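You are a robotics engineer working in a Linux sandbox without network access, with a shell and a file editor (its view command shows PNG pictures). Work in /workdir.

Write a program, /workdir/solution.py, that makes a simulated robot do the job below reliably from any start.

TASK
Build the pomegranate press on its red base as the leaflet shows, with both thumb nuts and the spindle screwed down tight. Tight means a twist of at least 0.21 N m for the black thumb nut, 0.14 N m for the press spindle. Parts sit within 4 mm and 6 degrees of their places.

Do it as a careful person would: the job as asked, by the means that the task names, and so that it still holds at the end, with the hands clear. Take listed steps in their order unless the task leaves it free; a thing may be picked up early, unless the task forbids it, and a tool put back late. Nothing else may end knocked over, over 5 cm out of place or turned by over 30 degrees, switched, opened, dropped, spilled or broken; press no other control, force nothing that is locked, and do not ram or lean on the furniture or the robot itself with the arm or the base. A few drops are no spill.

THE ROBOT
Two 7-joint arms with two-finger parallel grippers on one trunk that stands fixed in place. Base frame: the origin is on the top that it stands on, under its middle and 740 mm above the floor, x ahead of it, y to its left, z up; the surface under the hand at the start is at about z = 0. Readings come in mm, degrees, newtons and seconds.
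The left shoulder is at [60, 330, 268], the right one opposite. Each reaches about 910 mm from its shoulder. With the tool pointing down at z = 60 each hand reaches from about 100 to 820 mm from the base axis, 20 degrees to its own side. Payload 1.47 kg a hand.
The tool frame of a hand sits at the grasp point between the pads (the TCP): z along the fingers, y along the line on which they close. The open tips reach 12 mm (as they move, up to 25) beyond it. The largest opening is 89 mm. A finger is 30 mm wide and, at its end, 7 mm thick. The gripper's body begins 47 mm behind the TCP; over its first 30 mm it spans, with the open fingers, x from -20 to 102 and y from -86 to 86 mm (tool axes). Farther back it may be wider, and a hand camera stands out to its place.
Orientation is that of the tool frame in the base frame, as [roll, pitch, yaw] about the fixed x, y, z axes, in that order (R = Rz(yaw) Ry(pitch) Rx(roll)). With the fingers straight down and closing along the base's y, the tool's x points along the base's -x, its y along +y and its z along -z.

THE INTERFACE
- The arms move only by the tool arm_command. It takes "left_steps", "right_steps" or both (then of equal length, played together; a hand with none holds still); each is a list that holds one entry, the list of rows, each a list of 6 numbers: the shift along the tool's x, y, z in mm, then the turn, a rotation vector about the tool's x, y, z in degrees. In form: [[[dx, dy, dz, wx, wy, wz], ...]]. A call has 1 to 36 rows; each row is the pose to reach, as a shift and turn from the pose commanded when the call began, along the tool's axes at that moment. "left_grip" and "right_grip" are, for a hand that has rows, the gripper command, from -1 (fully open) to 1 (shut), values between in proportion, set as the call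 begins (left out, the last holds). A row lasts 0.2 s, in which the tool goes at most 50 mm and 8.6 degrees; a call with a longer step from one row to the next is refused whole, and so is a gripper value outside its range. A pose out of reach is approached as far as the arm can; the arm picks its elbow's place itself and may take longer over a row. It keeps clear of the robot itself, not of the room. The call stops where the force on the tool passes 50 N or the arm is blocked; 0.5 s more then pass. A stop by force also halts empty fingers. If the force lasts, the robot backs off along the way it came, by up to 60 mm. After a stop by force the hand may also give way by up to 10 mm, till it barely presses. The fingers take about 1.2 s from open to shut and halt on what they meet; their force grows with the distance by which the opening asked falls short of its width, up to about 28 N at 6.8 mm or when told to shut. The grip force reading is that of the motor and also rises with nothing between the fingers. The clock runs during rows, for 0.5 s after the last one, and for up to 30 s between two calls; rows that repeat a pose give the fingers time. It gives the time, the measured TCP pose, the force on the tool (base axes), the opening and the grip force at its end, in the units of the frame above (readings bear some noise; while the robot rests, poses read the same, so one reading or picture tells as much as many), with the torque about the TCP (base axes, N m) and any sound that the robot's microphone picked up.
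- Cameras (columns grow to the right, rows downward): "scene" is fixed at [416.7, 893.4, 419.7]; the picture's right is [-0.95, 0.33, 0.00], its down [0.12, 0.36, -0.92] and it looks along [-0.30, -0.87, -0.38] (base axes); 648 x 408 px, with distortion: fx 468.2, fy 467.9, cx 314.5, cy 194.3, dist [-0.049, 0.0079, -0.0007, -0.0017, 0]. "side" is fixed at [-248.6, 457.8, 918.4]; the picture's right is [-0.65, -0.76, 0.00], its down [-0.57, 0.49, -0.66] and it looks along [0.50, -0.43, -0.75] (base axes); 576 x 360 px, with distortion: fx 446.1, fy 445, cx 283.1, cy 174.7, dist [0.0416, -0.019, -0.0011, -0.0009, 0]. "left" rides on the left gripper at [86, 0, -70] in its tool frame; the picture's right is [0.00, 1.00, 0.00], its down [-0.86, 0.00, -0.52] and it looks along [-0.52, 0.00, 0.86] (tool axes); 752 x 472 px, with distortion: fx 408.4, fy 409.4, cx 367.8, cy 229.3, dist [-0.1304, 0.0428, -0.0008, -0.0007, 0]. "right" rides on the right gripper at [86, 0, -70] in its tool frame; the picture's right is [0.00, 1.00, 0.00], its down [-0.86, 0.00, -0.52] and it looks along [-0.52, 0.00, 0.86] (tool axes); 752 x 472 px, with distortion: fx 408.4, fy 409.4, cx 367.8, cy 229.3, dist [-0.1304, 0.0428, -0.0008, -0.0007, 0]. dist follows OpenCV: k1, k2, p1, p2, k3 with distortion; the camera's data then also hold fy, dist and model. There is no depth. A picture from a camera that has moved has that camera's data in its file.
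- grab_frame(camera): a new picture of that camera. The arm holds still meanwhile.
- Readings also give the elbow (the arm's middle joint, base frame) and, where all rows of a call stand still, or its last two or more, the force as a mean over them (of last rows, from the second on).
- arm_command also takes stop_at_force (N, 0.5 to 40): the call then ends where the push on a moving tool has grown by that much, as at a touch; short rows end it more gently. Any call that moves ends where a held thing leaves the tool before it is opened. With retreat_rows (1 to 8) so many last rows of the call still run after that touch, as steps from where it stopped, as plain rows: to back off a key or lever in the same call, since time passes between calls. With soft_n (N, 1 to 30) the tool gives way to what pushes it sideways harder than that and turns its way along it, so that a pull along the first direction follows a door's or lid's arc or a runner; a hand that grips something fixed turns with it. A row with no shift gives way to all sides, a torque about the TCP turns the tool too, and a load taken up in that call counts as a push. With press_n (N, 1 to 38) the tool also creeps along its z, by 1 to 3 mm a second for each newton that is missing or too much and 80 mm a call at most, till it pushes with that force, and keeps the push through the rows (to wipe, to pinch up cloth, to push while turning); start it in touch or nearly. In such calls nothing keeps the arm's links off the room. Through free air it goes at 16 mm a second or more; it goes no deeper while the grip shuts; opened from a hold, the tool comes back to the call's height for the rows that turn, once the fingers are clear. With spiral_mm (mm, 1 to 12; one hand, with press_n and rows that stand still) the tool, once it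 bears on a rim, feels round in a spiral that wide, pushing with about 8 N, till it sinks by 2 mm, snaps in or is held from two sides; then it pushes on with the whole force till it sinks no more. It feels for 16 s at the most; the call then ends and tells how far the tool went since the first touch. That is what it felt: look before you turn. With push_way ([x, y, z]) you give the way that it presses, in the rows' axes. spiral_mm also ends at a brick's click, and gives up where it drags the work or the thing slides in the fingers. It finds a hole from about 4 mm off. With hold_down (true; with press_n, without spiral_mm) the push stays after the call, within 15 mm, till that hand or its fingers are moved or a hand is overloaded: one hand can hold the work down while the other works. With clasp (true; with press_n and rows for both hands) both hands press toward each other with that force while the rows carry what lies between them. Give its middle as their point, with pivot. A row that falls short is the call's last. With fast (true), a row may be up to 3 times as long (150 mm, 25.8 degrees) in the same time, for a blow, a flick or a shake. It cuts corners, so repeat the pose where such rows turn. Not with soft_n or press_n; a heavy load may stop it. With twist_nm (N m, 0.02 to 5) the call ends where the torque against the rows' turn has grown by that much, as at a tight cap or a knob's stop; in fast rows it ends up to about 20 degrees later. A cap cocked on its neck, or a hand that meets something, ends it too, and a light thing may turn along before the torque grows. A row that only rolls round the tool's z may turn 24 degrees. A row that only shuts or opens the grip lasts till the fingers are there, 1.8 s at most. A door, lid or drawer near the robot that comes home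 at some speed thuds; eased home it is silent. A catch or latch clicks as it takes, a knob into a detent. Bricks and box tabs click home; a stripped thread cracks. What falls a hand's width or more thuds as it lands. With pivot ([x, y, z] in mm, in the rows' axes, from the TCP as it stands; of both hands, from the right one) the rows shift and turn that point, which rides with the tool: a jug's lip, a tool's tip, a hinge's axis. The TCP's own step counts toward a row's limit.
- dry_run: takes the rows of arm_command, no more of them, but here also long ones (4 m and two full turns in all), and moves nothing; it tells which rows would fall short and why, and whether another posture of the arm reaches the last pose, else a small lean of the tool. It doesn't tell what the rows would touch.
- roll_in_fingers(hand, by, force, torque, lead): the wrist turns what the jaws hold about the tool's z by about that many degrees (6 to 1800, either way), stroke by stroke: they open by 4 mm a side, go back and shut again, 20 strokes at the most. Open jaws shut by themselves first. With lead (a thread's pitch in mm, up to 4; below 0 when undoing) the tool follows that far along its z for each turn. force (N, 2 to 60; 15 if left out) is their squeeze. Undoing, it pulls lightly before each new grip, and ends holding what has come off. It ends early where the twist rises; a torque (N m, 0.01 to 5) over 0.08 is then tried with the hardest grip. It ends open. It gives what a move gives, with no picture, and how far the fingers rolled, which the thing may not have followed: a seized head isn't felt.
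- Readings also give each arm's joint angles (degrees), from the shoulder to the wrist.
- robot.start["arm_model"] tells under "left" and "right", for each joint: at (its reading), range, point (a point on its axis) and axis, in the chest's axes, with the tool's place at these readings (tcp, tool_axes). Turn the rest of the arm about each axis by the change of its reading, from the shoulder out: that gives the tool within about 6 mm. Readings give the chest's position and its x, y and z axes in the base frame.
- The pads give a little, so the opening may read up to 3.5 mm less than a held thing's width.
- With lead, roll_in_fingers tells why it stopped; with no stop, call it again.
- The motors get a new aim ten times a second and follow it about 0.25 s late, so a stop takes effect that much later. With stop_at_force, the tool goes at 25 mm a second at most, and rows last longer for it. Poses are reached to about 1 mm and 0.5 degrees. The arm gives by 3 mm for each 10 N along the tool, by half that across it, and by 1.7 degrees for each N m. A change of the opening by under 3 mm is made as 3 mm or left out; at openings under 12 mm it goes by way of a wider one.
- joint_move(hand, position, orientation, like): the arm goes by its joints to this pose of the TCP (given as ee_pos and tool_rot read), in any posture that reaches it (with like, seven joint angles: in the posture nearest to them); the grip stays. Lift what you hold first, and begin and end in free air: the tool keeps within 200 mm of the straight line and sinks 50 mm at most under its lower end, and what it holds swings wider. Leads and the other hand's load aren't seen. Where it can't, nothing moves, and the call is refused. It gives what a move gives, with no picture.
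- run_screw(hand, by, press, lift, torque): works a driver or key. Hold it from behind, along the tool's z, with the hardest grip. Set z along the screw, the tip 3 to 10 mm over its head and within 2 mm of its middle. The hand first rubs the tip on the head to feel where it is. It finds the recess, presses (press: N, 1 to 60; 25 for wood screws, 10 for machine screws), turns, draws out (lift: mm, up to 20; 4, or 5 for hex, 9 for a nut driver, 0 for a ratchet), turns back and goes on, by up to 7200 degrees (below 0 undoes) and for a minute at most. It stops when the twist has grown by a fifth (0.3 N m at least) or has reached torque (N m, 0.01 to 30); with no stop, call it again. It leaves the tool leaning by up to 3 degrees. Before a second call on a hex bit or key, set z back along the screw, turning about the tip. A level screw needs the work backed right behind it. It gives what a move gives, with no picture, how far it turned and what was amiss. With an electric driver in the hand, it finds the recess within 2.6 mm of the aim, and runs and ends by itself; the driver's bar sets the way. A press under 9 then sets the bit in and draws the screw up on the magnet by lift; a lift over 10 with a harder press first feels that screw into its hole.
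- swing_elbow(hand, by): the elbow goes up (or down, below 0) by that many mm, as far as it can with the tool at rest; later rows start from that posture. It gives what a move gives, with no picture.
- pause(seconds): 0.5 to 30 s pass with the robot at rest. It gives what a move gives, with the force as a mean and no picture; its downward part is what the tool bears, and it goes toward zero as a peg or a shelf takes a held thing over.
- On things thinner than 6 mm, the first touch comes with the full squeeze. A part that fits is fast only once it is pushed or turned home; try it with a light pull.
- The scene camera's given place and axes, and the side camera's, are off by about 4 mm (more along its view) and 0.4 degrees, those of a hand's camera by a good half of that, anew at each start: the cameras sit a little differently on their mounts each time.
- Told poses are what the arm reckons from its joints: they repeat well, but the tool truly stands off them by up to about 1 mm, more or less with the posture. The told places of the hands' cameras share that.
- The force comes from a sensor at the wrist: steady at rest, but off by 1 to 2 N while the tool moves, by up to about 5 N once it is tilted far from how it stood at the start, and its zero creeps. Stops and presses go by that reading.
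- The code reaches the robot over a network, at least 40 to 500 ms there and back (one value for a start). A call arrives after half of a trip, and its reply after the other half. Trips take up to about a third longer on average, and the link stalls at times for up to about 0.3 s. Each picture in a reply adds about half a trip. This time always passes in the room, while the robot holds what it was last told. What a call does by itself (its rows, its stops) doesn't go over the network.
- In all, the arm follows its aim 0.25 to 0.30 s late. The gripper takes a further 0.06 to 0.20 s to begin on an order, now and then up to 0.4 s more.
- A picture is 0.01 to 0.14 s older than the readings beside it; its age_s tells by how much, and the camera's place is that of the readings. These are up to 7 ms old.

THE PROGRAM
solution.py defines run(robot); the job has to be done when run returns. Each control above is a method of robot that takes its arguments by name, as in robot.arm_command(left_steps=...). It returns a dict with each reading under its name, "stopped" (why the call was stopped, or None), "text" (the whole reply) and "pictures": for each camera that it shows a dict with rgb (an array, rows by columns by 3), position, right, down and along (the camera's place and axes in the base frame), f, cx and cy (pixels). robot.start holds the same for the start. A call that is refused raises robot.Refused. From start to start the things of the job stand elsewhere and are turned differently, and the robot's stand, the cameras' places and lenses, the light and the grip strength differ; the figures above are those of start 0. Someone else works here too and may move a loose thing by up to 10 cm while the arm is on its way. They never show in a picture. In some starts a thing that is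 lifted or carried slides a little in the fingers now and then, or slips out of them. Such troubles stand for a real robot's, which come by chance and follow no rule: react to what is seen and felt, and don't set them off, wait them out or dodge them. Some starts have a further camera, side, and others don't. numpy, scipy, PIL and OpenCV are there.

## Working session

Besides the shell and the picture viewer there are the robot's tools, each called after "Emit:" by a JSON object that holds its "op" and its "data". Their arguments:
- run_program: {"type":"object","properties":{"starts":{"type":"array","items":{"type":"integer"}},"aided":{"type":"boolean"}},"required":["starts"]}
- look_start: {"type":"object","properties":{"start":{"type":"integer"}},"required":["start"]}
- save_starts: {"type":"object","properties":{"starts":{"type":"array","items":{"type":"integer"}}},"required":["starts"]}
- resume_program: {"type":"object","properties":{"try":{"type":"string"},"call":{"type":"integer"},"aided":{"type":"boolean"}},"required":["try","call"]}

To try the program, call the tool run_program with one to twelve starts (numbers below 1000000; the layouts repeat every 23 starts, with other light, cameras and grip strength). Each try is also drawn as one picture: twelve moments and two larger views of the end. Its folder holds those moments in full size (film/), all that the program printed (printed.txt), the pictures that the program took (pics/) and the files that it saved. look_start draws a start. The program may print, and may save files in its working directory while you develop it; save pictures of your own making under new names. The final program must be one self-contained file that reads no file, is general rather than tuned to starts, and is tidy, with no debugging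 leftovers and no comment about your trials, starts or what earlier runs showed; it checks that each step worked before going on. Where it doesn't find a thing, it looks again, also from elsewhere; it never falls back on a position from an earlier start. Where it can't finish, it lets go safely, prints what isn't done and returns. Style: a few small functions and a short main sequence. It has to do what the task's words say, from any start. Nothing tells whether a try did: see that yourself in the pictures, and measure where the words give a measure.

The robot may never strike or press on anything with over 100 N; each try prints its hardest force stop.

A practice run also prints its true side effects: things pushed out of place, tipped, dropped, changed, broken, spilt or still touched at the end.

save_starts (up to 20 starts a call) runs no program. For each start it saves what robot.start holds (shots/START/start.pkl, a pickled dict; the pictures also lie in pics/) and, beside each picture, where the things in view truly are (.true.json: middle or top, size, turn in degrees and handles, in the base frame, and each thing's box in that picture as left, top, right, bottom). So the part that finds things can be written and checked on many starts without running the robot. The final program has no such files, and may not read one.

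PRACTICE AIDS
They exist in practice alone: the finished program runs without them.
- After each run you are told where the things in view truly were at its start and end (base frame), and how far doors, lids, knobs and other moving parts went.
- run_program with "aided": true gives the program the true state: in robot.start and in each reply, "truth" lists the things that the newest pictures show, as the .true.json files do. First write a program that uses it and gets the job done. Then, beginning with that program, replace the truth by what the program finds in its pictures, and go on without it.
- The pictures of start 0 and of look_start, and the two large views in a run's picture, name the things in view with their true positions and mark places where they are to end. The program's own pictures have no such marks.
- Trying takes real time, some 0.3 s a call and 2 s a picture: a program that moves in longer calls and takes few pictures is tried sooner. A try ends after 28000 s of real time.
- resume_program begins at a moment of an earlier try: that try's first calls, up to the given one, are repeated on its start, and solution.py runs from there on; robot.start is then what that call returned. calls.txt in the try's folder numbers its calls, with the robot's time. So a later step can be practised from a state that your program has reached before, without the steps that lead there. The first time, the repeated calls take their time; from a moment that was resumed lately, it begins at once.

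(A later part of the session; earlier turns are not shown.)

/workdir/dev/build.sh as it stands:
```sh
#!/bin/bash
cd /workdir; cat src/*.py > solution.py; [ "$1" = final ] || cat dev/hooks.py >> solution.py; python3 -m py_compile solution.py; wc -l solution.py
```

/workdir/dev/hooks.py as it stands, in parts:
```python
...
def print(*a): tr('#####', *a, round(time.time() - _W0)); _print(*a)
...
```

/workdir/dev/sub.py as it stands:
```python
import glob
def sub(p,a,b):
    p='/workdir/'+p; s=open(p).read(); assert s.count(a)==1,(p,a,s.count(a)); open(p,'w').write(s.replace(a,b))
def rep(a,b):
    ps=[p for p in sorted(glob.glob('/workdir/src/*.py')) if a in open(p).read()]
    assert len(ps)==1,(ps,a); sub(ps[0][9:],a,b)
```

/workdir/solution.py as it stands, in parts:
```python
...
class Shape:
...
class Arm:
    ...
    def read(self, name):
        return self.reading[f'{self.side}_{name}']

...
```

```bash
cd /workdir && cat > tmp/ed6.py <<'EOF'
from sub import rep
rep("""NUT = Shape('thumb nut', 'black', (8, 18), 0, [(0, 15.1, -1, 17.3, 3.2)], [], [(0, 13.1, 18), (0, 13.8, 0), (0, 4.7, 0)])""",
"""NUT = Shape('thumb nut', 'black', (8, 18), 0, [(0, 15.1, -1, 17.3, 3.2)], [],
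            [(0, 13.1, 18), (0, 13.8, 0), (0, 4.7, 0)])""")
rep("""        u = x * bend + 2 * p1 * x * y + p2 * (r + 2 * x * x)
        v = y * bend + 2 * p2 * x * y + p1 * (r + 2 * y * y)
        return np.stack([self.lens['f'] * u + self.lens['cx'], self.lens['fy'] * v + self.lens['cy']], -1).clip(-1e4, 1e4)""",
"""        u = self.lens['cx'] + self.lens['f'] * (x * bend + 2 * p1 * x * y + p2 * (r + 2 * x * x))
        v = self.lens['cy'] + self.lens['fy'] * (y * bend + 2 * p2 * x * y + p1 * (r + 2 * y * y))
        return np.stack([u, v], -1).clip(-1e4, 1e4)""")
rep("""                n = int(max(abs(bearing + turn) / 8, norm([radial, np.radians(bearing) * max(a[0], b[0]), up]) / 35)) + 1
""",
"""                length = norm([radial, np.radians(bearing) * max(a[0], b[0]), up])
                n = int(max(abs(bearing + turn) / 8, length / 35)) + 1
""")
EOF
PYTHONPATH=dev python3 tmp/ed6.py; awk 'length>120{print FILENAME": "FNR}' src/*.py; dev/build.sh final
cat > tmp/unused.py <<'EOF'
import ast,collections,re,builtins
src=open('/workdir/solution.py').read(); t=ast.parse(src)
defs=[]
for n in ast.walk(t):
    if isinstance(n,(ast.FunctionDef,ast.ClassDef)): defs.append(n.name)
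for n in t.body:
    if isinstance(n,ast.Assign):
        for g in n.targets:
            for x in ast.walk(g):
                if isinstance(x,ast.Name): defs.append(x.id)
    if isinstance(n,(ast.Import,ast.ImportFrom)):
        for a in n.names: defs.append(a.asname or a.name)
for d in defs:
    if len(re.findall(r'\b'+d+r'\b',src))<2: print('unused',d)
# undefined names and unused locals
glob=set(defs)|set(dir(builtins))
for f in ast.walk(t):
    if isinstance(f,ast.FunctionDef):
        st={x.id for x in ast.walk(f) if isinstance(x,ast.Name) and isinstance(x.ctx,ast.Store)}
        ld={x.id for x in ast.walk(f) if isinstance(x,ast.Name) and isinstance(x.ctx,ast.Load)}
        ar={a.arg for x in ast.walk(f) if isinstance(x,ast.arguments) for a in x.args+x.kwonlyargs+[y for y in (x.vararg,x.kwarg) if y]}
        for v in (st|ar)-ld-{'_','self'}: print('unused local',f.name,v)
attrs=collections.Counter(x.attr for x in ast.walk(t) if isinstance(x,ast.Attribute) and isinstance(x.ctx,ast.Load))
for x in ast.walk(t):
    if isinstance(x,ast.Attribute) and isinstance(x.ctx,ast.Store) and not attrs[x.attr]: print('attr never read',x.attr)
allst={x.id for x in ast.walk(t) if isinstance(x,ast.Name) and isinstance(x.ctx,ast.Store)}|{a.arg for x in ast.walk(t) if isinstance(x,ast.arguments) for a in x.args+x.kwonlyargs+[y for y in (x.vararg,x.kwarg) if y]}|{x.name for x in ast.walk(t) if isinstance(x,ast.ExceptHandler) and x.name}
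for x in ast.walk(t):
    if isinstance(x,ast.Name) and x.id not in allst|glob: print('undefined',x.id)
EOF
python3 tmp/unused.py; rm -rf src_029; cp -r src src_029; tail -3 solution.py; cat dev/hooks.py | head -80
```

```text
1514 solution.py
        with suppress(Trouble):
            arm.jump(PARKED[arm.side])
    print('Not done: ' + ', '.join(step.shape.name for step in bench.todo) if bench.todo else 'The press is built.')


# ======== dev hooks
import pickle, sys, time, traceback
np.set_printoptions(precision=1, suppress=True, linewidth=250)
LOG = []; _out = open('trace.txt', 'w'); _print = print
def tr(*a): _print(*a, file=_out, flush=True)
def print(*a): tr('#####', *a, round(time.time() - _W0)); _print(*a)
def _who(n=2):
    f = sys._getframe(n); o = []
    while f and len(o) < 2:
        if f.f_code.co_name not in ('move', 'follow', 'roll', 'g', 'look', '<lambda>', 'fit_resting', 'fit_shape', 'fit_placed'): o.append(f.f_code.co_name)
        f = f.f_back
    return '<'.join(o)
_W0 = time.time()
def _show(s, tag):
    r = s.reading
    if r['t'] > 3800: raise SystemError('too long')
    if 'out of reach' in r['text']: tr([l for l in r['text'].split('\n') if 'out of reach' in l])
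    r = s.reading; ex = r['stopped'] or ('OUT OF REACH' if 'out of reach' in r['text'] else '')
    snd = [l for l in r['text'].split('\n') if 'sound' in l.lower() or 'heard' in l.lower()]
    tr(f"  {tag} t={r['t']} {s.side[0]}", s.pose[:3, 3], round(heading(s.pose), 1), 'w', s.read('grip_width'), 'F', s.read('contact_force'), 'M', s.read('ft_torque'), np.round(s.read('joint angles')).astype(int).tolist(), str(ex)[:150], *snd)
def _wrap(cls, name, after):
    f = getattr(cls, name) if cls else globals()[name]
    def g(*a, **k):
        w = _who(); r = f(*a, **k); after(w, r, *a, **k); return r
    setattr(cls, name, g) if cls else globals().__setitem__(name, g)
_wrap(Arm, 'follow', lambda w, r, s, *a, **k: _show(s, w))
_wrap(Arm, 'move_joints', lambda w, r, s, *a, **k: _show(s, 'joints ' + w))
_lf = open('log.pkl', 'wb')
def _flush():
    if LOG and LOG[-1]: pickle.dump(LOG[-1], _lf); LOG[-1] = None
def _look(w, v, s):
    _flush()
    LOG.append(dict(tag=w, hand=s.side, pic=v.lens, pos=s.read('ee_pos'), rpy=s.read('tool_rot'), w=s.read('grip_width'), truth=s.reading.get('truth'), fits=[]))
    tr(f'  look {len(LOG) - 1}', w, s.pose[:3, 3])
_wrap(Arm, 'look', _look)
def _truth(shape, T):
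    key = {'base': 'press base', 'juice beaker': 'beaker'}.get(shape.name, shape.name)
    ts = [t for t in LOG[-1]['truth'] or [] if key in t['name']]
    if not ts: return ''
    c = apply(T, np.array([0, 0, shape.height / 2])); t = min(ts, key=lambda t: norm(c - t['centre']))
    return f"true-> {np.array(t['centre']) - c} tilt {t['tilt']} yaw {t['yaw']}"
def _fit(w, r, views, shape, guess, *a):
    if 'fit_dropped' in w: return
    T, q = r; LOG[-1]['fits'].append((shape.name, T, guess, q))
    tr(f'    fit {w} {shape.name} q={q:.2f}', T[:3, 3], f'yaw {heading(T):.1f} tilt {tilt(T):.1f} moved', T[:3, 3] - guess[:3, 3], to_row(inv(guess) @ T)[3:], _truth(shape, T))
_wrap(None, 'fit_dropped', _fit); _wrap(None, 'fit_shape', _fit); _wrap(None, 'fit_held', _fit)
_wrap(Job, '__init__', lambda w, r, s, *a: tr('== ', s.step.shape.name, s.arm.side, 'grasp yaw', round(heading(s.grasp)), 'lean', round(tilt(s.grasp @ pose(pitch=180))), 'goal yaw', round(heading(s.site)), *(['RIGHTING' if s.righting else 'STRAY', 'from', s.part.middle[:3, 3], 'tilt', round(tilt(s.part.pose)), 'hand', round(180 - tilt(s.part.pose @ s.grasp)), '->', (s.bench.base.pose @ s.site)[:3, 3], 'tilt', round(tilt(s.site)), 'hand', round(180 - tilt(s.site @ s.grasp)), 'pad', (s.grasp @ pads(s.step.width))[:3, 3]] if s.part.stray else [])))
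_wrap(Job, 'enter', lambda w, r, s, z: tr('    ENTER to', round(z, 1), 'level', round(s.level, 1), r))
_wrap(Job, 'feel_round', lambda w, r, s: tr('    FEEL level', round(s.level, 1), 'slant', round(s.slant, 1)))
_wrap(Job, 'swing_in', lambda w, r, s, *a: tr('    SWING level', round(s.level, 1), 'slant', round(s.slant, 1)))
_wrap(Job, 'set_down', lambda w, r, s: tr('    DOWN rest', round(s.step.rest, 1), 'level', round(s.level, 1), r))
_wrap(Job, 'start_thread', lambda w, r, s: tr('    THREAD', r))
_wrap(Job, 'wrench', lambda w, r, s, z: tr('    WRENCH', r, 'twist', round(s.arm.read('ft_torque')[2] - z, 3), 'turned', round(sys._getframe(2).f_locals.get('turned', 0))))
_run = run
def run(robot):
    t0 = time.process_time()
    try: _run(robot)
    except Exception: tr(traceback.format_exc()); raise
    finally:
        _flush(); _lf.close(); tr('cpu', time.process_time() - t0)
```

Emit:
{"op": "run_program", "data": {"starts": [100,101,102,103,104,105,106,107,108,109,110,111]}}

```text
start 100: the program ran to its end; ended at 1625 s after 843 calls; force stops 0; side effects: none; picture: runs/029_start100/film.png
truly, at the start (base frame, mm): red press base middle [240.0, 94.0, 97.0], turned -96.0 degrees; steel juice beaker middle [109.0, -200.0, 26.0], turned -159.0 degrees; black spacer middle [384.0, -208.0, 42.0], turned -173.0 degrees; brass spacer middle [398.0, -313.0, 48.0], turned -173.0 degrees; black spacer middle [391.0, -261.0, 42.0], turned -173.0 degrees; brass spacer middle [404.0, -366.0, 48.0], turned -173.0 degrees; funnel bridge middle [328.0, 359.0, 18.0], turned -6.0 degrees; white drip spout middle [288.0, -240.0, 34.0], turned -173.0 degrees; seed basket middle [101.0, 48.0, 25.0], turned 175.0 degrees; wooden plunger middle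 [102.0, 155.0, 17.0], turned 167.0 degrees; red crossbar middle [319.0, 274.0, 21.0], turned -6.0 degrees; black thumb nut middle [354.0, 199.0, 9.0], turned 158.0 degrees; black thumb nut middle [344.0, 128.0, 9.0], turned -168.0 degrees; press spindle middle [302.0, -354.0, 46.0], turned -83.0 degrees; bar rest middle [324.0, 319.0, 7.0], turned -6.0 degrees; steel mill crown middle [365.0, 500.0, 25.0], turned -180.0 degrees
truly, at the end (base frame, mm): red press base middle [240.0, 94.0, 97.0], turned -97.0 degrees; steel juice beaker middle [240.0, 93.0, 46.0], turned -76.0 degrees; black spacer middle [249.0, 172.0, 53.0], turned 41.0 degrees; brass spacer middle [250.0, 172.0, 133.0], turned 173.0 degrees; black spacer middle [231.0, 17.0, 53.0], turned 31.0 degrees; brass spacer middle [231.0, 17.0, 133.0], turned 137.0 degrees; funnel bridge middle [241.0, 94.0, 90.0], turned -97.0 degrees; white drip spout middle [241.0, 94.0, 91.0], turned -100.0 degrees; seed basket middle [242.0, 95.0, 124.0], turned 59.0 degrees; wooden plunger middle [242.0, 94.0, 148.0], turned -79.0 degrees; red crossbar middle [241.0, 95.0, 179.0], turned 83.0 degrees; black thumb nut middle [231.0, 17.0, 195.0], turned -140.0 degrees; black thumb nut middle [249.0, 172.0, 195.0], turned -93.0 degrees; press spindle middle [241.0, 95.0, 193.0], turned 103.0 degrees; rock salt jar middle [270.0, 595.0, 74.0], turned -180.0 degrees; peppercorn jar middle [365.0, 595.0, 74.0], turned -180.0 degrees
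juice beaker: in place
black spacer: in place
black spacer: in place
funnel bridge: in place
drip spout: in place
seed basket: in place
plunger: in place
brass spacer: in place
brass spacer: in place
crossbar: in place
thumb nut: in place
thumb nut: in place
spindle: it has slid in the fingers
spindle: in place
The press is built.

start 101: the program ran to its end; ended at 1684 s after 976 calls; force stops 0; side effects: none; picture: runs/029_start101/film.png
truly, at the start (base frame, mm): red press base middle [241.0, 117.0, 97.0], turned -88.0 degrees; steel juice beaker middle [155.0, -258.0, 26.0], turned -165.0 degrees; black spacer middle [367.0, -191.0, 42.0], turned 180.0 degrees; brass spacer middle [367.0, -297.0, 48.0], turned 180.0 degrees; black spacer middle [367.0, -244.0, 42.0], turned 180.0 degrees; brass spacer middle [366.0, -350.0, 48.0], turned 180.0 degrees; funnel bridge middle [222.0, 404.0, 18.0], turned 11.0 degrees; white drip spout middle [267.0, -211.0, 34.0], turned 180.0 degrees; seed basket middle [85.0, 64.0, 25.0], turned 166.0 degrees; wooden plunger middle [126.0, 197.0, 17.0], turned -152.0 degrees; red crossbar middle [238.0, 320.0, 21.0], turned 11.0 degrees; black thumb nut middle [357.0, 225.0, 9.0], turned 171.0 degrees; black thumb nut middle [358.0, 172.0, 9.0], turned -179.0 degrees; press spindle middle [266.0, -326.0, 46.0], turned -90.0 degrees; leaflet middle [513.0, 95.0, 133.0], turned -90.0 degrees; steel mill crown middle [365.0, 500.0, 25.0], turned -180.0 degrees
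truly, at the end (base frame, mm): red press base middle [241.0, 117.0, 97.0], turned -88.0 degrees; steel juice beaker middle [241.0, 117.0, 46.0], turned 156.0 degrees; black spacer middle [238.0, 195.0, 53.0], turned 51.0 degrees; brass spacer middle [238.0, 195.0, 133.0], turned -178.0 degrees; black spacer middle [244.0, 39.0, 53.0], turned 43.0 degrees; brass spacer middle [243.0, 39.0, 133.0], turned 132.0 degrees; funnel bridge middle [240.0, 118.0, 90.0], turned -88.0 degrees; white drip spout middle [241.0, 119.0, 91.0], turned -117.0 degrees; seed basket middle [241.0, 118.0, 124.0], turned -144.0 degrees; wooden plunger middle [241.0, 118.0, 148.0], turned -90.0 degrees; red crossbar middle [241.0, 116.0, 179.0], turned -88.0 degrees; black thumb nut middle [244.0, 39.0, 195.0], turned 170.0 degrees; black thumb nut middle [238.0, 195.0, 195.0], turned -167.0 degrees; press spindle middle [241.0, 116.0, 192.0], turned 112.0 degrees; rock salt jar middle [270.0, 595.0, 74.0], turned -180.0 degrees; peppercorn jar middle [365.0, 595.0, 74.0], turned -180.0 degrees
juice beaker: something is in the way over the press
juice beaker: carrying it was stopped
juice beaker: in place
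black spacer: in place
black spacer: in place
funnel bridge: in place
drip spout: in place
seed basket: in place
plunger: in place
brass spacer: in place
brass spacer: in place
crossbar: in place
thumb nut: in place
thumb nut: in place
spindle: in place
The press is built.

start 102: the program ran to its end; ended at 1440 s after 852 calls; force stops 0; side effects: none; picture: runs/029_start102/film.png
truly, at the start (base frame, mm): red press base middle [375.0, 130.0, 97.0], turned -90.0 degrees; steel juice beaker middle [146.0, -74.0, 26.0], turned -156.0 degrees; black spacer middle [484.0, -221.0, 42.0], turned 176.0 degrees; brass spacer middle [477.0, -327.0, 48.0], turned 176.0 degrees; black spacer middle [481.0, -274.0, 42.0], turned 176.0 degrees; brass spacer middle [474.0, -380.0, 48.0], turned 176.0 degrees; funnel bridge middle [393.0, 411.0, 18.0], turned -1.0 degrees; white drip spout middle [383.0, -235.0, 34.0], turned 176.0 degrees; seed basket middle [202.0, 58.0, 25.0], turned 176.0 degrees; wooden plunger middle [199.0, 187.0, 17.0], turned 142.0 degrees; red crossbar middle [392.0, 326.0, 21.0], turned -1.0 degrees; black thumb nut middle [475.0, 206.0, 9.0], turned -166.0 degrees; black thumb nut middle [481.0, 105.0, 9.0], turned -168.0 degrees; press spindle middle [376.0, -350.0, 46.0], turned -94.0 degrees; bar rest middle [393.0, 371.0, 7.0], turned -1.0 degrees; leaflet middle [614.0, 88.0, 133.0], turned -90.0 degrees
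truly, at the end (base frame, mm): red press base middle [375.0, 130.0, 97.0], turned -90.0 degrees; steel juice beaker middle [373.0, 130.0, 46.0], turned -145.0 degrees; black spacer middle [374.0, 208.0, 53.0], turned 8.0 degrees; brass spacer middle [374.0, 208.0, 133.0], turned 178.0 degrees; black spacer middle [375.0, 52.0, 53.0], turned 47.0 degrees; brass spacer middle [374.0, 52.0, 133.0], turned 126.0 degrees; funnel bridge middle [375.0, 130.0, 90.0], turned -90.0 degrees; white drip spout middle [375.0, 129.0, 91.0], turned 37.0 degrees; seed basket middle [374.0, 130.0, 124.0], turned 176.0 degrees; wooden plunger middle [375.0, 130.0, 148.0], turned 102.0 degrees; red crossbar middle [375.0, 130.0, 179.0], turned 90.0 degrees; black thumb nut middle [374.0, 208.0, 195.0], turned -117.0 degrees; black thumb nut middle [375.0, 52.0, 195.0], turned -151.0 degrees; press spindle middle [375.0, 130.0, 192.0], turned 100.0 degrees; rock salt jar middle [370.0, 595.0, 74.0], turned 180.0 degrees; press parts board middle [419.0, -297.0, 20.0], turned -94.0 degrees
juice beaker: in place
black spacer: in place
black spacer: in place
funnel bridge: in place
drip spout: in place
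seed basket: in place
plunger: it is not where it was
plunger: in place
brass spacer: in place
brass spacer: in place
crossbar: in place
thumb nut: in place
thumb nut: in place
spindle: in place
The press is built.

start 103: the program ran to its end; ended at 1439 s after 846 calls; force stops 0; side effects: none; picture: runs/029_start103/film.png
truly, at the start (base frame, mm): red press base middle [267.0, 111.0, 97.0], turned -89.0 degrees; steel juice beaker middle [29.0, -147.0, 26.0], turned -167.0 degrees; black spacer middle [412.0, -225.0, 42.0], turned 174.0 degrees; brass spacer middle [400.0, -331.0, 48.0], turned 174.0 degrees; black spacer middle [406.0, -278.0, 42.0], turned 174.0 degrees; brass spacer middle [394.0, -383.0, 48.0], turned 174.0 degrees; funnel bridge middle [308.0, 378.0, 18.0], turned 3.0 degrees; white drip spout middle [310.0, -234.0, 34.0], turned 174.0 degrees; seed basket middle [219.0, -51.0, 25.0], turned -147.0 degrees; wooden plunger middle [145.0, 131.0, 17.0], turned -166.0 degrees; red crossbar middle [313.0, 293.0, 21.0], turned 3.0 degrees; black thumb nut middle [378.0, 221.0, 9.0], turned -154.0 degrees; black thumb nut middle [381.0, 55.0, 9.0], turned 153.0 degrees; press spindle middle [298.0, -349.0, 46.0], turned -96.0 degrees; leaflet middle [524.0, 66.0, 133.0], turned -89.0 degrees; bar rest middle [311.0, 338.0, 7.0], turned 3.0 degrees
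truly, at the end (base frame, mm): red press base middle [267.0, 111.0, 97.0], turned -89.0 degrees; steel juice beaker middle [267.0, 112.0, 46.0], turned 14.0 degrees; black spacer middle [266.0, 190.0, 53.0], turned 46.0 degrees; brass spacer middle [265.0, 189.0, 133.0], turned 175.0 degrees; black spacer middle [268.0, 34.0, 53.0], turned 46.0 degrees; brass spacer middle [269.0, 33.0, 133.0], turned 128.0 degrees; funnel bridge middle [267.0, 111.0, 90.0], turned -89.0 degrees; white drip spout middle [267.0, 112.0, 91.0], turned -155.0 degrees; seed basket middle [266.0, 112.0, 124.0], turned -16.0 degrees; wooden plunger middle [266.0, 112.0, 148.0], turned -135.0 degrees; red crossbar middle [267.0, 111.0, 179.0], turned -89.0 degrees; black thumb nut middle [265.0, 189.0, 195.0], turned -41.0 degrees; black thumb nut middle [268.0, 33.0, 195.0], turned -8.0 degrees; press spindle middle [267.0, 111.0, 192.0], turned 102.0 degrees; rock salt jar middle [270.0, 595.0, 74.0], turned 180.0 degrees; peppercorn jar middle [365.0, 595.0, 74.0], turned 180.0 degrees
juice beaker: in place
black spacer: in place
black spacer: in place
funnel bridge: in place
drip spout: in place
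seed basket: in place
plunger: in place
brass spacer: in place
brass spacer: in place
crossbar: in place
thumb nut: in place
thumb nut: in place
spindle: in place
The press is built.

start 104: the program ran to its end; ended at 1546 s after 805 calls; force stops 0; side effects: none; picture: runs/029_start104/film.png
truly, at the start (base frame, mm): red press base middle [297.0, 148.0, 97.0], turned -96.0 degrees; steel juice beaker middle [107.0, -158.0, 26.0], turned -154.0 degrees; black spacer middle [423.0, -176.0, 42.0], turned 176.0 degrees; brass spacer middle [415.0, -282.0, 48.0], turned 176.0 degrees; black spacer middle [419.0, -229.0, 42.0], turned 176.0 degrees; brass spacer middle [411.0, -335.0, 48.0], turned 176.0 degrees; funnel bridge middle [260.0, 438.0, 18.0], turned -17.0 degrees; white drip spout middle [322.0, -189.0, 34.0], turned 176.0 degrees; seed basket middle [119.0, 125.0, 25.0], turned -157.0 degrees; wooden plunger middle [149.0, 206.0, 17.0], turned 171.0 degrees; red crossbar middle [235.0, 357.0, 21.0], turned -17.0 degrees; black thumb nut middle [374.0, 310.0, 9.0], turned 167.0 degrees; black thumb nut middle [408.0, 119.0, 9.0], turned 154.0 degrees; press spindle middle [313.0, -303.0, 46.0], turned -94.0 degrees; steel mill crown middle [415.0, 550.0, 25.0], turned 180.0 degrees; steel mill crown middle [320.0, 550.0, 25.0], turned 180.0 degrees
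truly, at the end (base frame, mm): red press base middle [297.0, 148.0, 97.0], turned -96.0 degrees; steel juice beaker middle [298.0, 148.0, 46.0], turned -151.0 degrees; black spacer middle [306.0, 226.0, 53.0], turned 49.0 degrees; brass spacer middle [306.0, 226.0, 133.0], turned 169.0 degrees; black spacer middle [289.0, 71.0, 53.0], turned 40.0 degrees; brass spacer middle [288.0, 71.0, 133.0], turned 120.0 degrees; funnel bridge middle [298.0, 148.0, 90.0], turned -96.0 degrees; white drip spout middle [298.0, 148.0, 91.0], turned -151.0 degrees; seed basket middle [298.0, 149.0, 124.0], turned -34.0 degrees; wooden plunger middle [298.0, 149.0, 148.0], turned 55.0 degrees; red crossbar middle [297.0, 148.0, 179.0], turned 83.0 degrees; black thumb nut middle [306.0, 226.0, 195.0], turned -49.0 degrees; black thumb nut middle [289.0, 71.0, 195.0], turned -33.0 degrees; press spindle middle [297.0, 148.0, 193.0], turned 104.0 degrees; rock salt jar middle [320.0, 645.0, 74.0], turned 180.0 degrees; steel mill crown middle [320.0, 550.0, 25.0], turned 180.0 degrees
juice beaker: in place
black spacer: in place
black spacer: in place
funnel bridge: in place
drip spout: in place
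seed basket: in place
plunger: in place
brass spacer: in place
brass spacer: in place
crossbar: in place
thumb nut: in place
thumb nut: in place
spindle: in place
The press is built.

start 105: the program ran to its end; ended at 1484 s after 840 calls; force stops 0; side effects: none; picture: runs/029_start105/film.png
truly, at the start (base frame, mm): red press base middle [253.0, 86.0, 97.0], turned -91.0 degrees; steel juice beaker middle [62.0, -222.0, 26.0], turned -154.0 degrees; black spacer middle [360.0, -206.0, 42.0], turned 179.0 degrees; brass spacer middle [359.0, -312.0, 48.0], turned 179.0 degrees; black spacer middle [360.0, -259.0, 42.0], turned 179.0 degrees; brass spacer middle [359.0, -365.0, 48.0], turned 179.0 degrees; funnel bridge middle [325.0, 374.0, 18.0], turned 0.0 degrees; white drip spout middle [260.0, -226.0, 34.0], turned 179.0 degrees; seed basket middle [116.0, 0.0, 25.0], turned -161.0 degrees; wooden plunger middle [164.0, 248.0, 17.0], turned 161.0 degrees; red crossbar middle [325.0, 289.0, 21.0], turned 0.0 degrees; black thumb nut middle [362.0, 201.0, 9.0], turned -175.0 degrees; black thumb nut middle [399.0, 149.0, 9.0], turned -162.0 degrees; press spindle middle [259.0, -341.0, 46.0], turned -91.0 degrees; leaflet middle [532.0, 45.0, 133.0], turned -90.0 degrees; bar rest middle [325.0, 334.0, 7.0], turned 0.0 degrees
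truly, at the end (base frame, mm): red press base middle [253.0, 86.0, 97.0], turned -91.0 degrees; steel juice beaker middle [253.0, 86.0, 46.0], turned -100.0 degrees; black spacer middle [254.0, 164.0, 53.0], turned 46.0 degrees; brass spacer middle [254.0, 165.0, 133.0], turned -173.0 degrees; black spacer middle [252.0, 9.0, 53.0], turned 40.0 degrees; brass spacer middle [252.0, 8.0, 133.0], turned 129.0 degrees; funnel bridge middle [254.0, 87.0, 90.0], turned -91.0 degrees; white drip spout middle [255.0, 87.0, 91.0], turned -141.0 degrees; seed basket middle [255.0, 88.0, 124.0], turned -23.0 degrees; wooden plunger middle [255.0, 87.0, 148.0], turned -39.0 degrees; red crossbar middle [254.0, 86.0, 179.0], turned 89.0 degrees; black thumb nut middle [255.0, 164.0, 195.0], turned -85.0 degrees; black thumb nut middle [252.0, 8.0, 195.0], turned 68.0 degrees; press spindle middle [254.0, 86.0, 193.0], turned 109.0 degrees; rock salt jar middle [270.0, 595.0, 74.0], turned -180.0 degrees; peppercorn jar middle [365.0, 595.0, 74.0], turned -180.0 degrees
juice beaker: it is not where it was
juice beaker: in place
black spacer: in place
black spacer: in place
funnel bridge: in place
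drip spout: in place
seed basket: in place
plunger: in place
brass spacer: in place
brass spacer: in place
crossbar: in place
thumb nut: in place
thumb nut: in place
spindle: in place
The press is built.

start 106: the program ran to its end; ended at 1738 s after 1000 calls; force stops 0; side effects: none; picture: runs/029_start106/film.png
truly, at the start (base frame, mm): red press base middle [243.0, 141.0, 97.0], turned -91.0 degrees; steel juice beaker middle [40.0, -142.0, 26.0], turned -175.0 degrees; black spacer middle [358.0, -176.0, 42.0], turned -180.0 degrees; brass spacer middle [359.0, -282.0, 48.0], turned -180.0 degrees; black spacer middle [358.0, -229.0, 42.0], turned -180.0 degrees; brass spacer middle [359.0, -335.0, 48.0], turned -180.0 degrees; funnel bridge middle [319.0, 403.0, 18.0], turned -10.0 degrees; white drip spout middle [258.0, -196.0, 34.0], turned -180.0 degrees; seed basket middle [96.0, 81.0, 25.0], turned -172.0 degrees; wooden plunger middle [115.0, 187.0, 17.0], turned 164.0 degrees; red crossbar middle [304.0, 320.0, 21.0], turned -10.0 degrees; black thumb nut middle [374.0, 163.0, 9.0], turned 179.0 degrees; black thumb nut middle [359.0, 106.0, 9.0], turned 160.0 degrees; press spindle middle [259.0, -311.0, 46.0], turned -90.0 degrees; leaflet middle [530.0, 28.0, 133.0], turned -89.0 degrees; steel mill crown middle [365.0, 500.0, 25.0], turned 180.0 degrees
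truly, at the end (base frame, mm): red press base middle [244.0, 141.0, 97.0], turned -91.0 degrees; steel juice beaker middle [243.0, 143.0, 46.0], turned -176.0 degrees; black spacer middle [245.0, 220.0, 53.0], turned 91.0 degrees; brass spacer middle [246.0, 220.0, 133.0], turned -39.0 degrees; black spacer middle [242.0, 64.0, 53.0], turned 41.0 degrees; brass spacer middle [241.0, 63.0, 133.0], turned 130.0 degrees; funnel bridge middle [243.0, 142.0, 90.0], turned -91.0 degrees; white drip spout middle [244.0, 141.0, 91.0], turned 40.0 degrees; seed basket middle [244.0, 140.0, 124.0], turned -105.0 degrees; wooden plunger middle [245.0, 140.0, 148.0], turned 62.0 degrees; red crossbar middle [244.0, 141.0, 179.0], turned 89.0 degrees; black thumb nut middle [245.0, 219.0, 195.0], turned 34.0 degrees; black thumb nut middle [242.0, 63.0, 195.0], turned -80.0 degrees; press spindle middle [244.0, 141.0, 192.0], turned 109.0 degrees; rock salt jar middle [270.0, 595.0, 74.0], turned 180.0 degrees; peppercorn jar middle [365.0, 595.0, 74.0], turned 180.0 degrees
juice beaker: in place
black spacer: it has slid in the fingers
black spacer: in place
black spacer: in place
funnel bridge: in place
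drip spout: in place
seed basket: it is not where it was
seed basket: in place
plunger: in place
brass spacer: carrying it was stopped
brass spacer: in place
brass spacer: in place
crossbar: in place
thumb nut: in place
thumb nut: in place
spindle: in place
The press is built.

start 107: the program ran to its end; ended at 1446 s after 831 calls; force stops 0; side effects: none; picture: runs/029_start107/film.png
truly, at the start (base frame, mm): red press base middle [254.0, 115.0, 97.0], turned -81.0 degrees; steel juice beaker middle [173.0, -119.0, 26.0], turned -164.0 degrees; black spacer middle [365.0, -197.0, 42.0], turned -178.0 degrees; brass spacer middle [370.0, -303.0, 48.0], turned -178.0 degrees; black spacer middle [368.0, -250.0, 42.0], turned -178.0 degrees; brass spacer middle [372.0, -356.0, 48.0], turned -178.0 degrees; funnel bridge middle [377.0, 392.0, 18.0], turned -2.0 degrees; white drip spout middle [266.0, -221.0, 34.0], turned -178.0 degrees; seed basket middle [125.0, -9.0, 25.0], turned 165.0 degrees; wooden plunger middle [105.0, 187.0, 17.0], turned 158.0 degrees; red crossbar middle [375.0, 307.0, 21.0], turned -2.0 degrees; black thumb nut middle [384.0, 190.0, 9.0], turned 176.0 degrees; black thumb nut middle [379.0, 67.0, 9.0], turned 173.0 degrees; press spindle middle [271.0, -336.0, 46.0], turned -88.0 degrees; leaflet middle [526.0, 8.0, 133.0], turned -89.0 degrees; bar rest middle [376.0, 352.0, 7.0], turned -2.0 degrees
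truly, at the end (base frame, mm): red press base middle [254.0, 115.0, 97.0], turned -81.0 degrees; steel juice beaker middle [254.0, 115.0, 46.0], turned -84.0 degrees; black spacer middle [241.0, 192.0, 53.0], turned 59.0 degrees; brass spacer middle [241.0, 192.0, 133.0], turned -164.0 degrees; black spacer middle [266.0, 38.0, 53.0], turned 53.0 degrees; brass spacer middle [265.0, 38.0, 133.0], turned 142.0 degrees; funnel bridge middle [254.0, 114.0, 90.0], turned -81.0 degrees; white drip spout middle [253.0, 114.0, 91.0], turned -89.0 degrees; seed basket middle [253.0, 114.0, 124.0], turned -106.0 degrees; wooden plunger middle [253.0, 115.0, 148.0], turned 127.0 degrees; red crossbar middle [253.0, 116.0, 179.0], turned -81.0 degrees; black thumb nut middle [241.0, 192.0, 195.0], turned 75.0 degrees; black thumb nut middle [266.0, 38.0, 195.0], turned -87.0 degrees; press spindle middle [253.0, 116.0, 193.0], turned 109.0 degrees; rock salt jar middle [270.0, 595.0, 74.0], turned 180.0 degrees; peppercorn jar middle [365.0, 595.0, 74.0], turned 180.0 degrees
juice beaker: in place
black spacer: in place
black spacer: in place
funnel bridge: in place
drip spout: in place
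seed basket: in place
plunger: in place
brass spacer: in place
brass spacer: in place
crossbar: in place
thumb nut: in place
thumb nut: in place
spindle: in place
The press is built.

start 108: the program ran to its end; ended at 1457 s after 809 calls; force stops 0; side effects: none; picture: runs/029_start108/film.png
truly, at the start (base frame, mm): red press base middle [251.0, 97.0, 97.0], turned -84.0 degrees; steel juice beaker middle [136.0, -158.0, 26.0], turned 146.0 degrees; black spacer middle [352.0, -191.0, 42.0], turned -178.0 degrees; brass spacer middle [357.0, -296.0, 48.0], turned -178.0 degrees; black spacer middle [354.0, -244.0, 42.0], turned -178.0 degrees; brass spacer middle [359.0, -349.0, 48.0], turned -178.0 degrees; funnel bridge middle [292.0, 385.0, 18.0], turned -1.0 degrees; white drip spout middle [253.0, -215.0, 34.0], turned -178.0 degrees; seed basket middle [122.0, 69.0, 25.0], turned 164.0 degrees; wooden plunger middle [127.0, 201.0, 17.0], turned 177.0 degrees; red crossbar middle [291.0, 300.0, 21.0], turned -1.0 degrees; black thumb nut middle [377.0, 158.0, 9.0], turned -179.0 degrees; black thumb nut middle [351.0, 68.0, 9.0], turned -171.0 degrees; press spindle middle [258.0, -330.0, 46.0], turned -88.0 degrees; leaflet middle [524.0, 12.0, 133.0], turned -88.0 degrees; steel mill crown middle [365.0, 500.0, 25.0], turned 180.0 degrees
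truly, at the end (base frame, mm): red press base middle [251.0, 97.0, 97.0], turned -84.0 degrees; steel juice beaker middle [251.0, 97.0, 46.0], turned 173.0 degrees; black spacer middle [242.0, 175.0, 53.0], turned 54.0 degrees; brass spacer middle [243.0, 175.0, 133.0], turned -166.0 degrees; black spacer middle [259.0, 20.0, 53.0], turned 53.0 degrees; brass spacer middle [259.0, 19.0, 133.0], turned 150.0 degrees; funnel bridge middle [251.0, 96.0, 90.0], turned -85.0 degrees; white drip spout middle [251.0, 96.0, 91.0], turned -92.0 degrees; seed basket middle [251.0, 96.0, 124.0], turned 160.0 degrees; wooden plunger middle [252.0, 95.0, 148.0], turned -97.0 degrees; red crossbar middle [251.0, 96.0, 179.0], turned -84.0 degrees; black thumb nut middle [243.0, 174.0, 195.0], turned -52.0 degrees; black thumb nut middle [259.0, 19.0, 195.0], turned -138.0 degrees; press spindle middle [251.0, 96.0, 193.0], turned 106.0 degrees; rock salt jar middle [270.0, 595.0, 74.0], turned 180.0 degrees; peppercorn jar middle [365.0, 595.0, 74.0], turned 180.0 degrees
juice beaker: in place
black spacer: in place
black spacer: in place
funnel bridge: in place
drip spout: in place
seed basket: in place
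plunger: in place
brass spacer: in place
brass spacer: in place
crossbar: in place
thumb nut: in place
thumb nut: in place
spindle: in place
The press is built.

start 109: the program ran to its end; ended at 1849 s after 1138 calls; force stops 0; side effects: none; picture: runs/029_start109/film.png
truly, at the start (base frame, mm): red press base middle [248.0, 135.0, 97.0], turned -100.0 degrees; steel juice beaker middle [217.0, -101.0, 26.0], turned -166.0 degrees; black spacer middle [380.0, -217.0, 42.0], turned -178.0 degrees; brass spacer middle [385.0, -323.0, 48.0], turned -178.0 degrees; black spacer middle [383.0, -270.0, 42.0], turned -178.0 degrees; brass spacer middle [387.0, -376.0, 48.0], turned -178.0 degrees; funnel bridge middle [238.0, 403.0, 18.0], turned 6.0 degrees; white drip spout middle [281.0, -241.0, 34.0], turned -178.0 degrees; seed basket middle [121.0, -6.0, 25.0], turned -150.0 degrees; wooden plunger middle [104.0, 114.0, 17.0], turned -167.0 degrees; red crossbar middle [246.0, 319.0, 21.0], turned 6.0 degrees; black thumb nut middle [371.0, 190.0, 9.0], turned -168.0 degrees; black thumb nut middle [364.0, 42.0, 9.0], turned -170.0 degrees; press spindle middle [286.0, -356.0, 46.0], turned -88.0 degrees; leaflet middle [521.0, 47.0, 133.0], turned -88.0 degrees; bar rest middle [242.0, 364.0, 7.0], turned 6.0 degrees
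truly, at the end (base frame, mm): red press base middle [248.0, 135.0, 97.0], turned -101.0 degrees; steel juice beaker middle [248.0, 135.0, 46.0], turned -107.0 degrees; black spacer middle [263.0, 212.0, 53.0], turned 72.0 degrees; brass spacer middle [263.0, 211.0, 133.0], turned 177.0 degrees; black spacer middle [233.0, 58.0, 53.0], turned 37.0 degrees; brass spacer middle [233.0, 57.0, 133.0], turned 133.0 degrees; funnel bridge middle [249.0, 135.0, 90.0], turned -101.0 degrees; white drip spout middle [249.0, 135.0, 91.0], turned -148.0 degrees; seed basket middle [248.0, 135.0, 124.0], turned -80.0 degrees; wooden plunger middle [248.0, 135.0, 148.0], turned 83.0 degrees; red crossbar middle [248.0, 134.0, 179.0], turned -101.0 degrees; black thumb nut middle [263.0, 211.0, 195.0], turned -145.0 degrees; black thumb nut middle [234.0, 58.0, 195.0], turned 47.0 degrees; press spindle middle [248.0, 134.0, 192.0], turned 110.0 degrees; rock salt jar middle [270.0, 595.0, 74.0], turned 180.0 degrees; peppercorn jar middle [365.0, 595.0, 74.0], turned 180.0 degrees
juice beaker: in place
black spacer: in place
black spacer: in place
funnel bridge: in place
drip spout: in place
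seed basket: in place
plunger: in place
brass spacer: in place
brass spacer: in place
crossbar: it does not go into its place
crossbar: in place
thumb nut: in place
thumb nut: in place
spindle: in place
The press is built.

start 110: the program ran to its end; ended at 1374 s after 834 calls; force stops 0; side effects: none; picture: runs/029_start110/film.png
truly, at the start (base frame, mm): red press base middle [270.0, 128.0, 97.0], turned -93.0 degrees; steel juice beaker middle [66.0, -145.0, 26.0], turned 167.0 degrees; black spacer middle [351.0, -200.0, 42.0], turned -174.0 degrees; brass spacer middle [361.0, -305.0, 48.0], turned -174.0 degrees; black spacer middle [356.0, -253.0, 42.0], turned -174.0 degrees; brass spacer middle [366.0, -358.0, 48.0], turned -174.0 degrees; funnel bridge middle [270.0, 370.0, 18.0], turned -2.0 degrees; white drip spout middle [253.0, -229.0, 34.0], turned -174.0 degrees; seed basket middle [127.0, 52.0, 25.0], turned 171.0 degrees; wooden plunger middle [91.0, 180.0, 17.0], turned -167.0 degrees; red crossbar middle [267.0, 285.0, 21.0], turned -2.0 degrees; black thumb nut middle [369.0, 209.0, 9.0], turned 169.0 degrees; black thumb nut middle [367.0, 158.0, 9.0], turned 169.0 degrees; press spindle middle [264.0, -344.0, 46.0], turned -84.0 degrees; steel mill crown middle [365.0, 500.0, 25.0], turned 180.0 degrees; peppercorn jar middle [365.0, 595.0, 74.0], turned 180.0 degrees
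truly, at the end (base frame, mm): red press base middle [270.0, 128.0, 97.0], turned -93.0 degrees; steel juice beaker middle [270.0, 129.0, 46.0], turned 143.0 degrees; black spacer middle [275.0, 207.0, 53.0], turned 43.0 degrees; brass spacer middle [275.0, 205.0, 133.0], turned 174.0 degrees; black spacer middle [265.0, 51.0, 53.0], turned 44.0 degrees; brass spacer middle [266.0, 51.0, 133.0], turned 140.0 degrees; funnel bridge middle [270.0, 129.0, 90.0], turned -94.0 degrees; white drip spout middle [271.0, 130.0, 91.0], turned -128.0 degrees; seed basket middle [272.0, 130.0, 124.0], turned 47.0 degrees; wooden plunger middle [272.0, 129.0, 148.0], turned -91.0 degrees; red crossbar middle [270.0, 128.0, 179.0], turned -94.0 degrees; black thumb nut middle [275.0, 206.0, 195.0], turned -144.0 degrees; black thumb nut middle [266.0, 50.0, 195.0], turned 11.0 degrees; press spindle middle [270.0, 128.0, 192.0], turned 107.0 degrees; rock salt jar middle [270.0, 595.0, 74.0], turned 180.0 degrees; peppercorn jar middle [365.0, 595.0, 74.0], turned 180.0 degrees
juice beaker: in place
black spacer: in place
black spacer: in place
funnel bridge: in place
drip spout: in place
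seed basket: in place
plunger: in place
brass spacer: in place
brass spacer: in place
crossbar: in place
thumb nut: in place
thumb nut: in place
spindle: in place
The press is built.

start 111: the program ran to its end; ended at 1518 s after 570 calls; force stops 0; side effects: none; picture: runs/029_start111/film.png
truly, at the start (base frame, mm): red press base middle [241.0, 108.0, 97.0], turned -95.0 degrees; steel juice beaker middle [138.0, -107.0, 26.0], turned -161.0 degrees; black spacer middle [378.0, -218.0, 42.0], turned -177.0 degrees; brass spacer middle [384.0, -324.0, 48.0], turned -177.0 degrees; black spacer middle [381.0, -271.0, 42.0], turned -177.0 degrees; brass spacer middle [388.0, -377.0, 48.0], turned -177.0 degrees; funnel bridge middle [292.0, 359.0, 18.0], turned 4.0 degrees; white drip spout middle [279.0, -244.0, 34.0], turned -177.0 degrees; seed basket middle [116.0, 68.0, 25.0], turned -176.0 degrees; wooden plunger middle [104.0, 172.0, 17.0], turned -147.0 degrees; red crossbar middle [299.0, 274.0, 21.0], turned 4.0 degrees; black thumb nut middle [369.0, 194.0, 9.0], turned 146.0 degrees; black thumb nut middle [344.0, 63.0, 9.0], turned 173.0 degrees; press spindle middle [286.0, -359.0, 46.0], turned -87.0 degrees; leaflet middle [510.0, 42.0, 133.0], turned -91.0 degrees; bar rest middle [295.0, 319.0, 7.0], turned 4.0 degrees
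truly, at the end (base frame, mm): red press base middle [241.0, 108.0, 97.0], turned -95.0 degrees; steel juice beaker middle [241.0, 108.0, 46.0], turned -96.0 degrees; black spacer middle [248.0, 186.0, 53.0], turned 47.0 degrees; brass spacer middle [384.0, -324.0, 48.0], turned -177.0 degrees; black spacer middle [234.0, 31.0, 53.0], turned 38.0 degrees; brass spacer middle [388.0, -377.0, 48.0], turned -177.0 degrees; funnel bridge middle [241.0, 108.0, 90.0], turned -95.0 degrees; white drip spout middle [242.0, 109.0, 91.0], turned 39.0 degrees; seed basket middle [242.0, 108.0, 124.0], turned -170.0 degrees; wooden plunger middle [102.0, 211.0, 18.0], turned 168.0 degrees; red crossbar middle [299.0, 274.0, 21.0], turned 4.0 degrees; black thumb nut middle [369.0, 194.0, 9.0], turned 146.0 degrees; black thumb nut middle [344.0, 63.0, 9.0], turned 173.0 degrees; press spindle middle [286.0, -359.0, 46.0], turned -87.0 degrees; rock salt jar middle [270.0, 595.0, 74.0], turned 180.0 degrees; peppercorn jar middle [365.0, 595.0, 74.0], turned 180.0 degrees
juice beaker: in place
black spacer: in place
black spacer: in place
funnel bridge: in place
drip spout: in place
seed basket: in place
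plunger: carrying it was stopped
plunger: there is no room for the hand
plunger: there is no room for the hand
plunger: it is not in sight
plunger: there is no room for the hand
plunger: there is no room for the hand
Not done: plunger, brass spacer, brass spacer, crossbar, thumb nut, thumb nut, spindle
```

View /workdir/runs/029_start111/film.png

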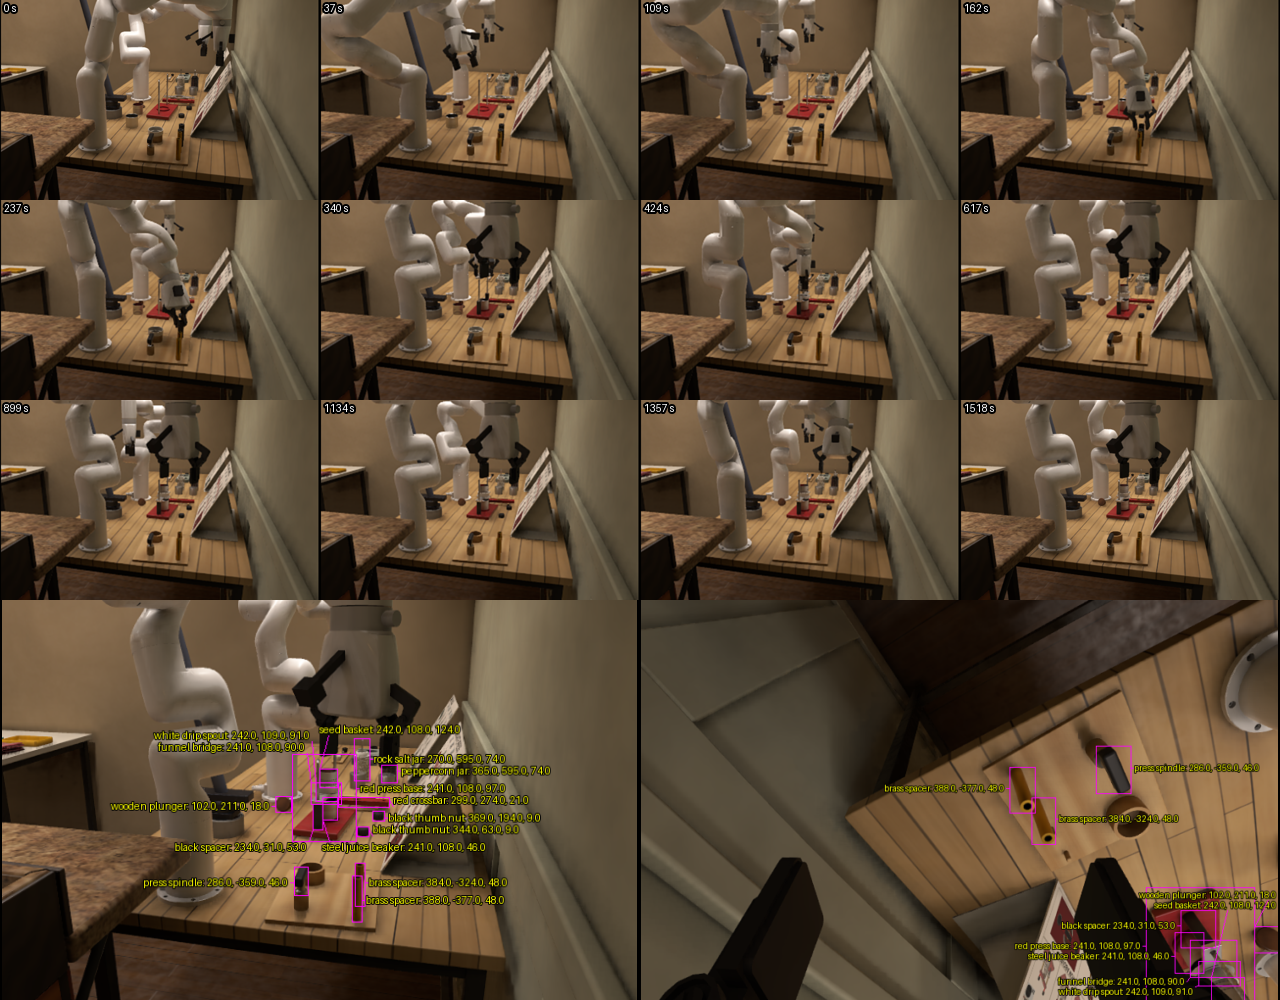

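```bash
cd /workdir; ls runs/029_start111 runs/029_start111/pics | head -30; ls runs/029_start111/pics | wc -l; sed -n 1,5p runs/029_start111/calls.txt | cut -c1-250; grep -n -i -E 'stop|left the' runs/029_start111/calls.txt | cut -c1-220 | tail -12
```

```text
runs/029_start111:
calls.txt
film
film.png
pics
printed.txt
solution.py

runs/029_start111/pics:
000_left.json
000_left.png
000_right.json
000_right.png
000_scene.json
000_scene.png
000_side.json
000_side.png
007_left.json
007_left.png
010_left.json
010_left.png
014_left.json
014_left.png
019_right.json
019_right.png
024_right.json
024_right.png
029_right.json
029_right.png
032_right.json
288
1 1.2 s arm_command
2 6.7 s joint_move
3 12.0 s joint_move
4 13.2 s pause
5 13.3 s grab_frame
```

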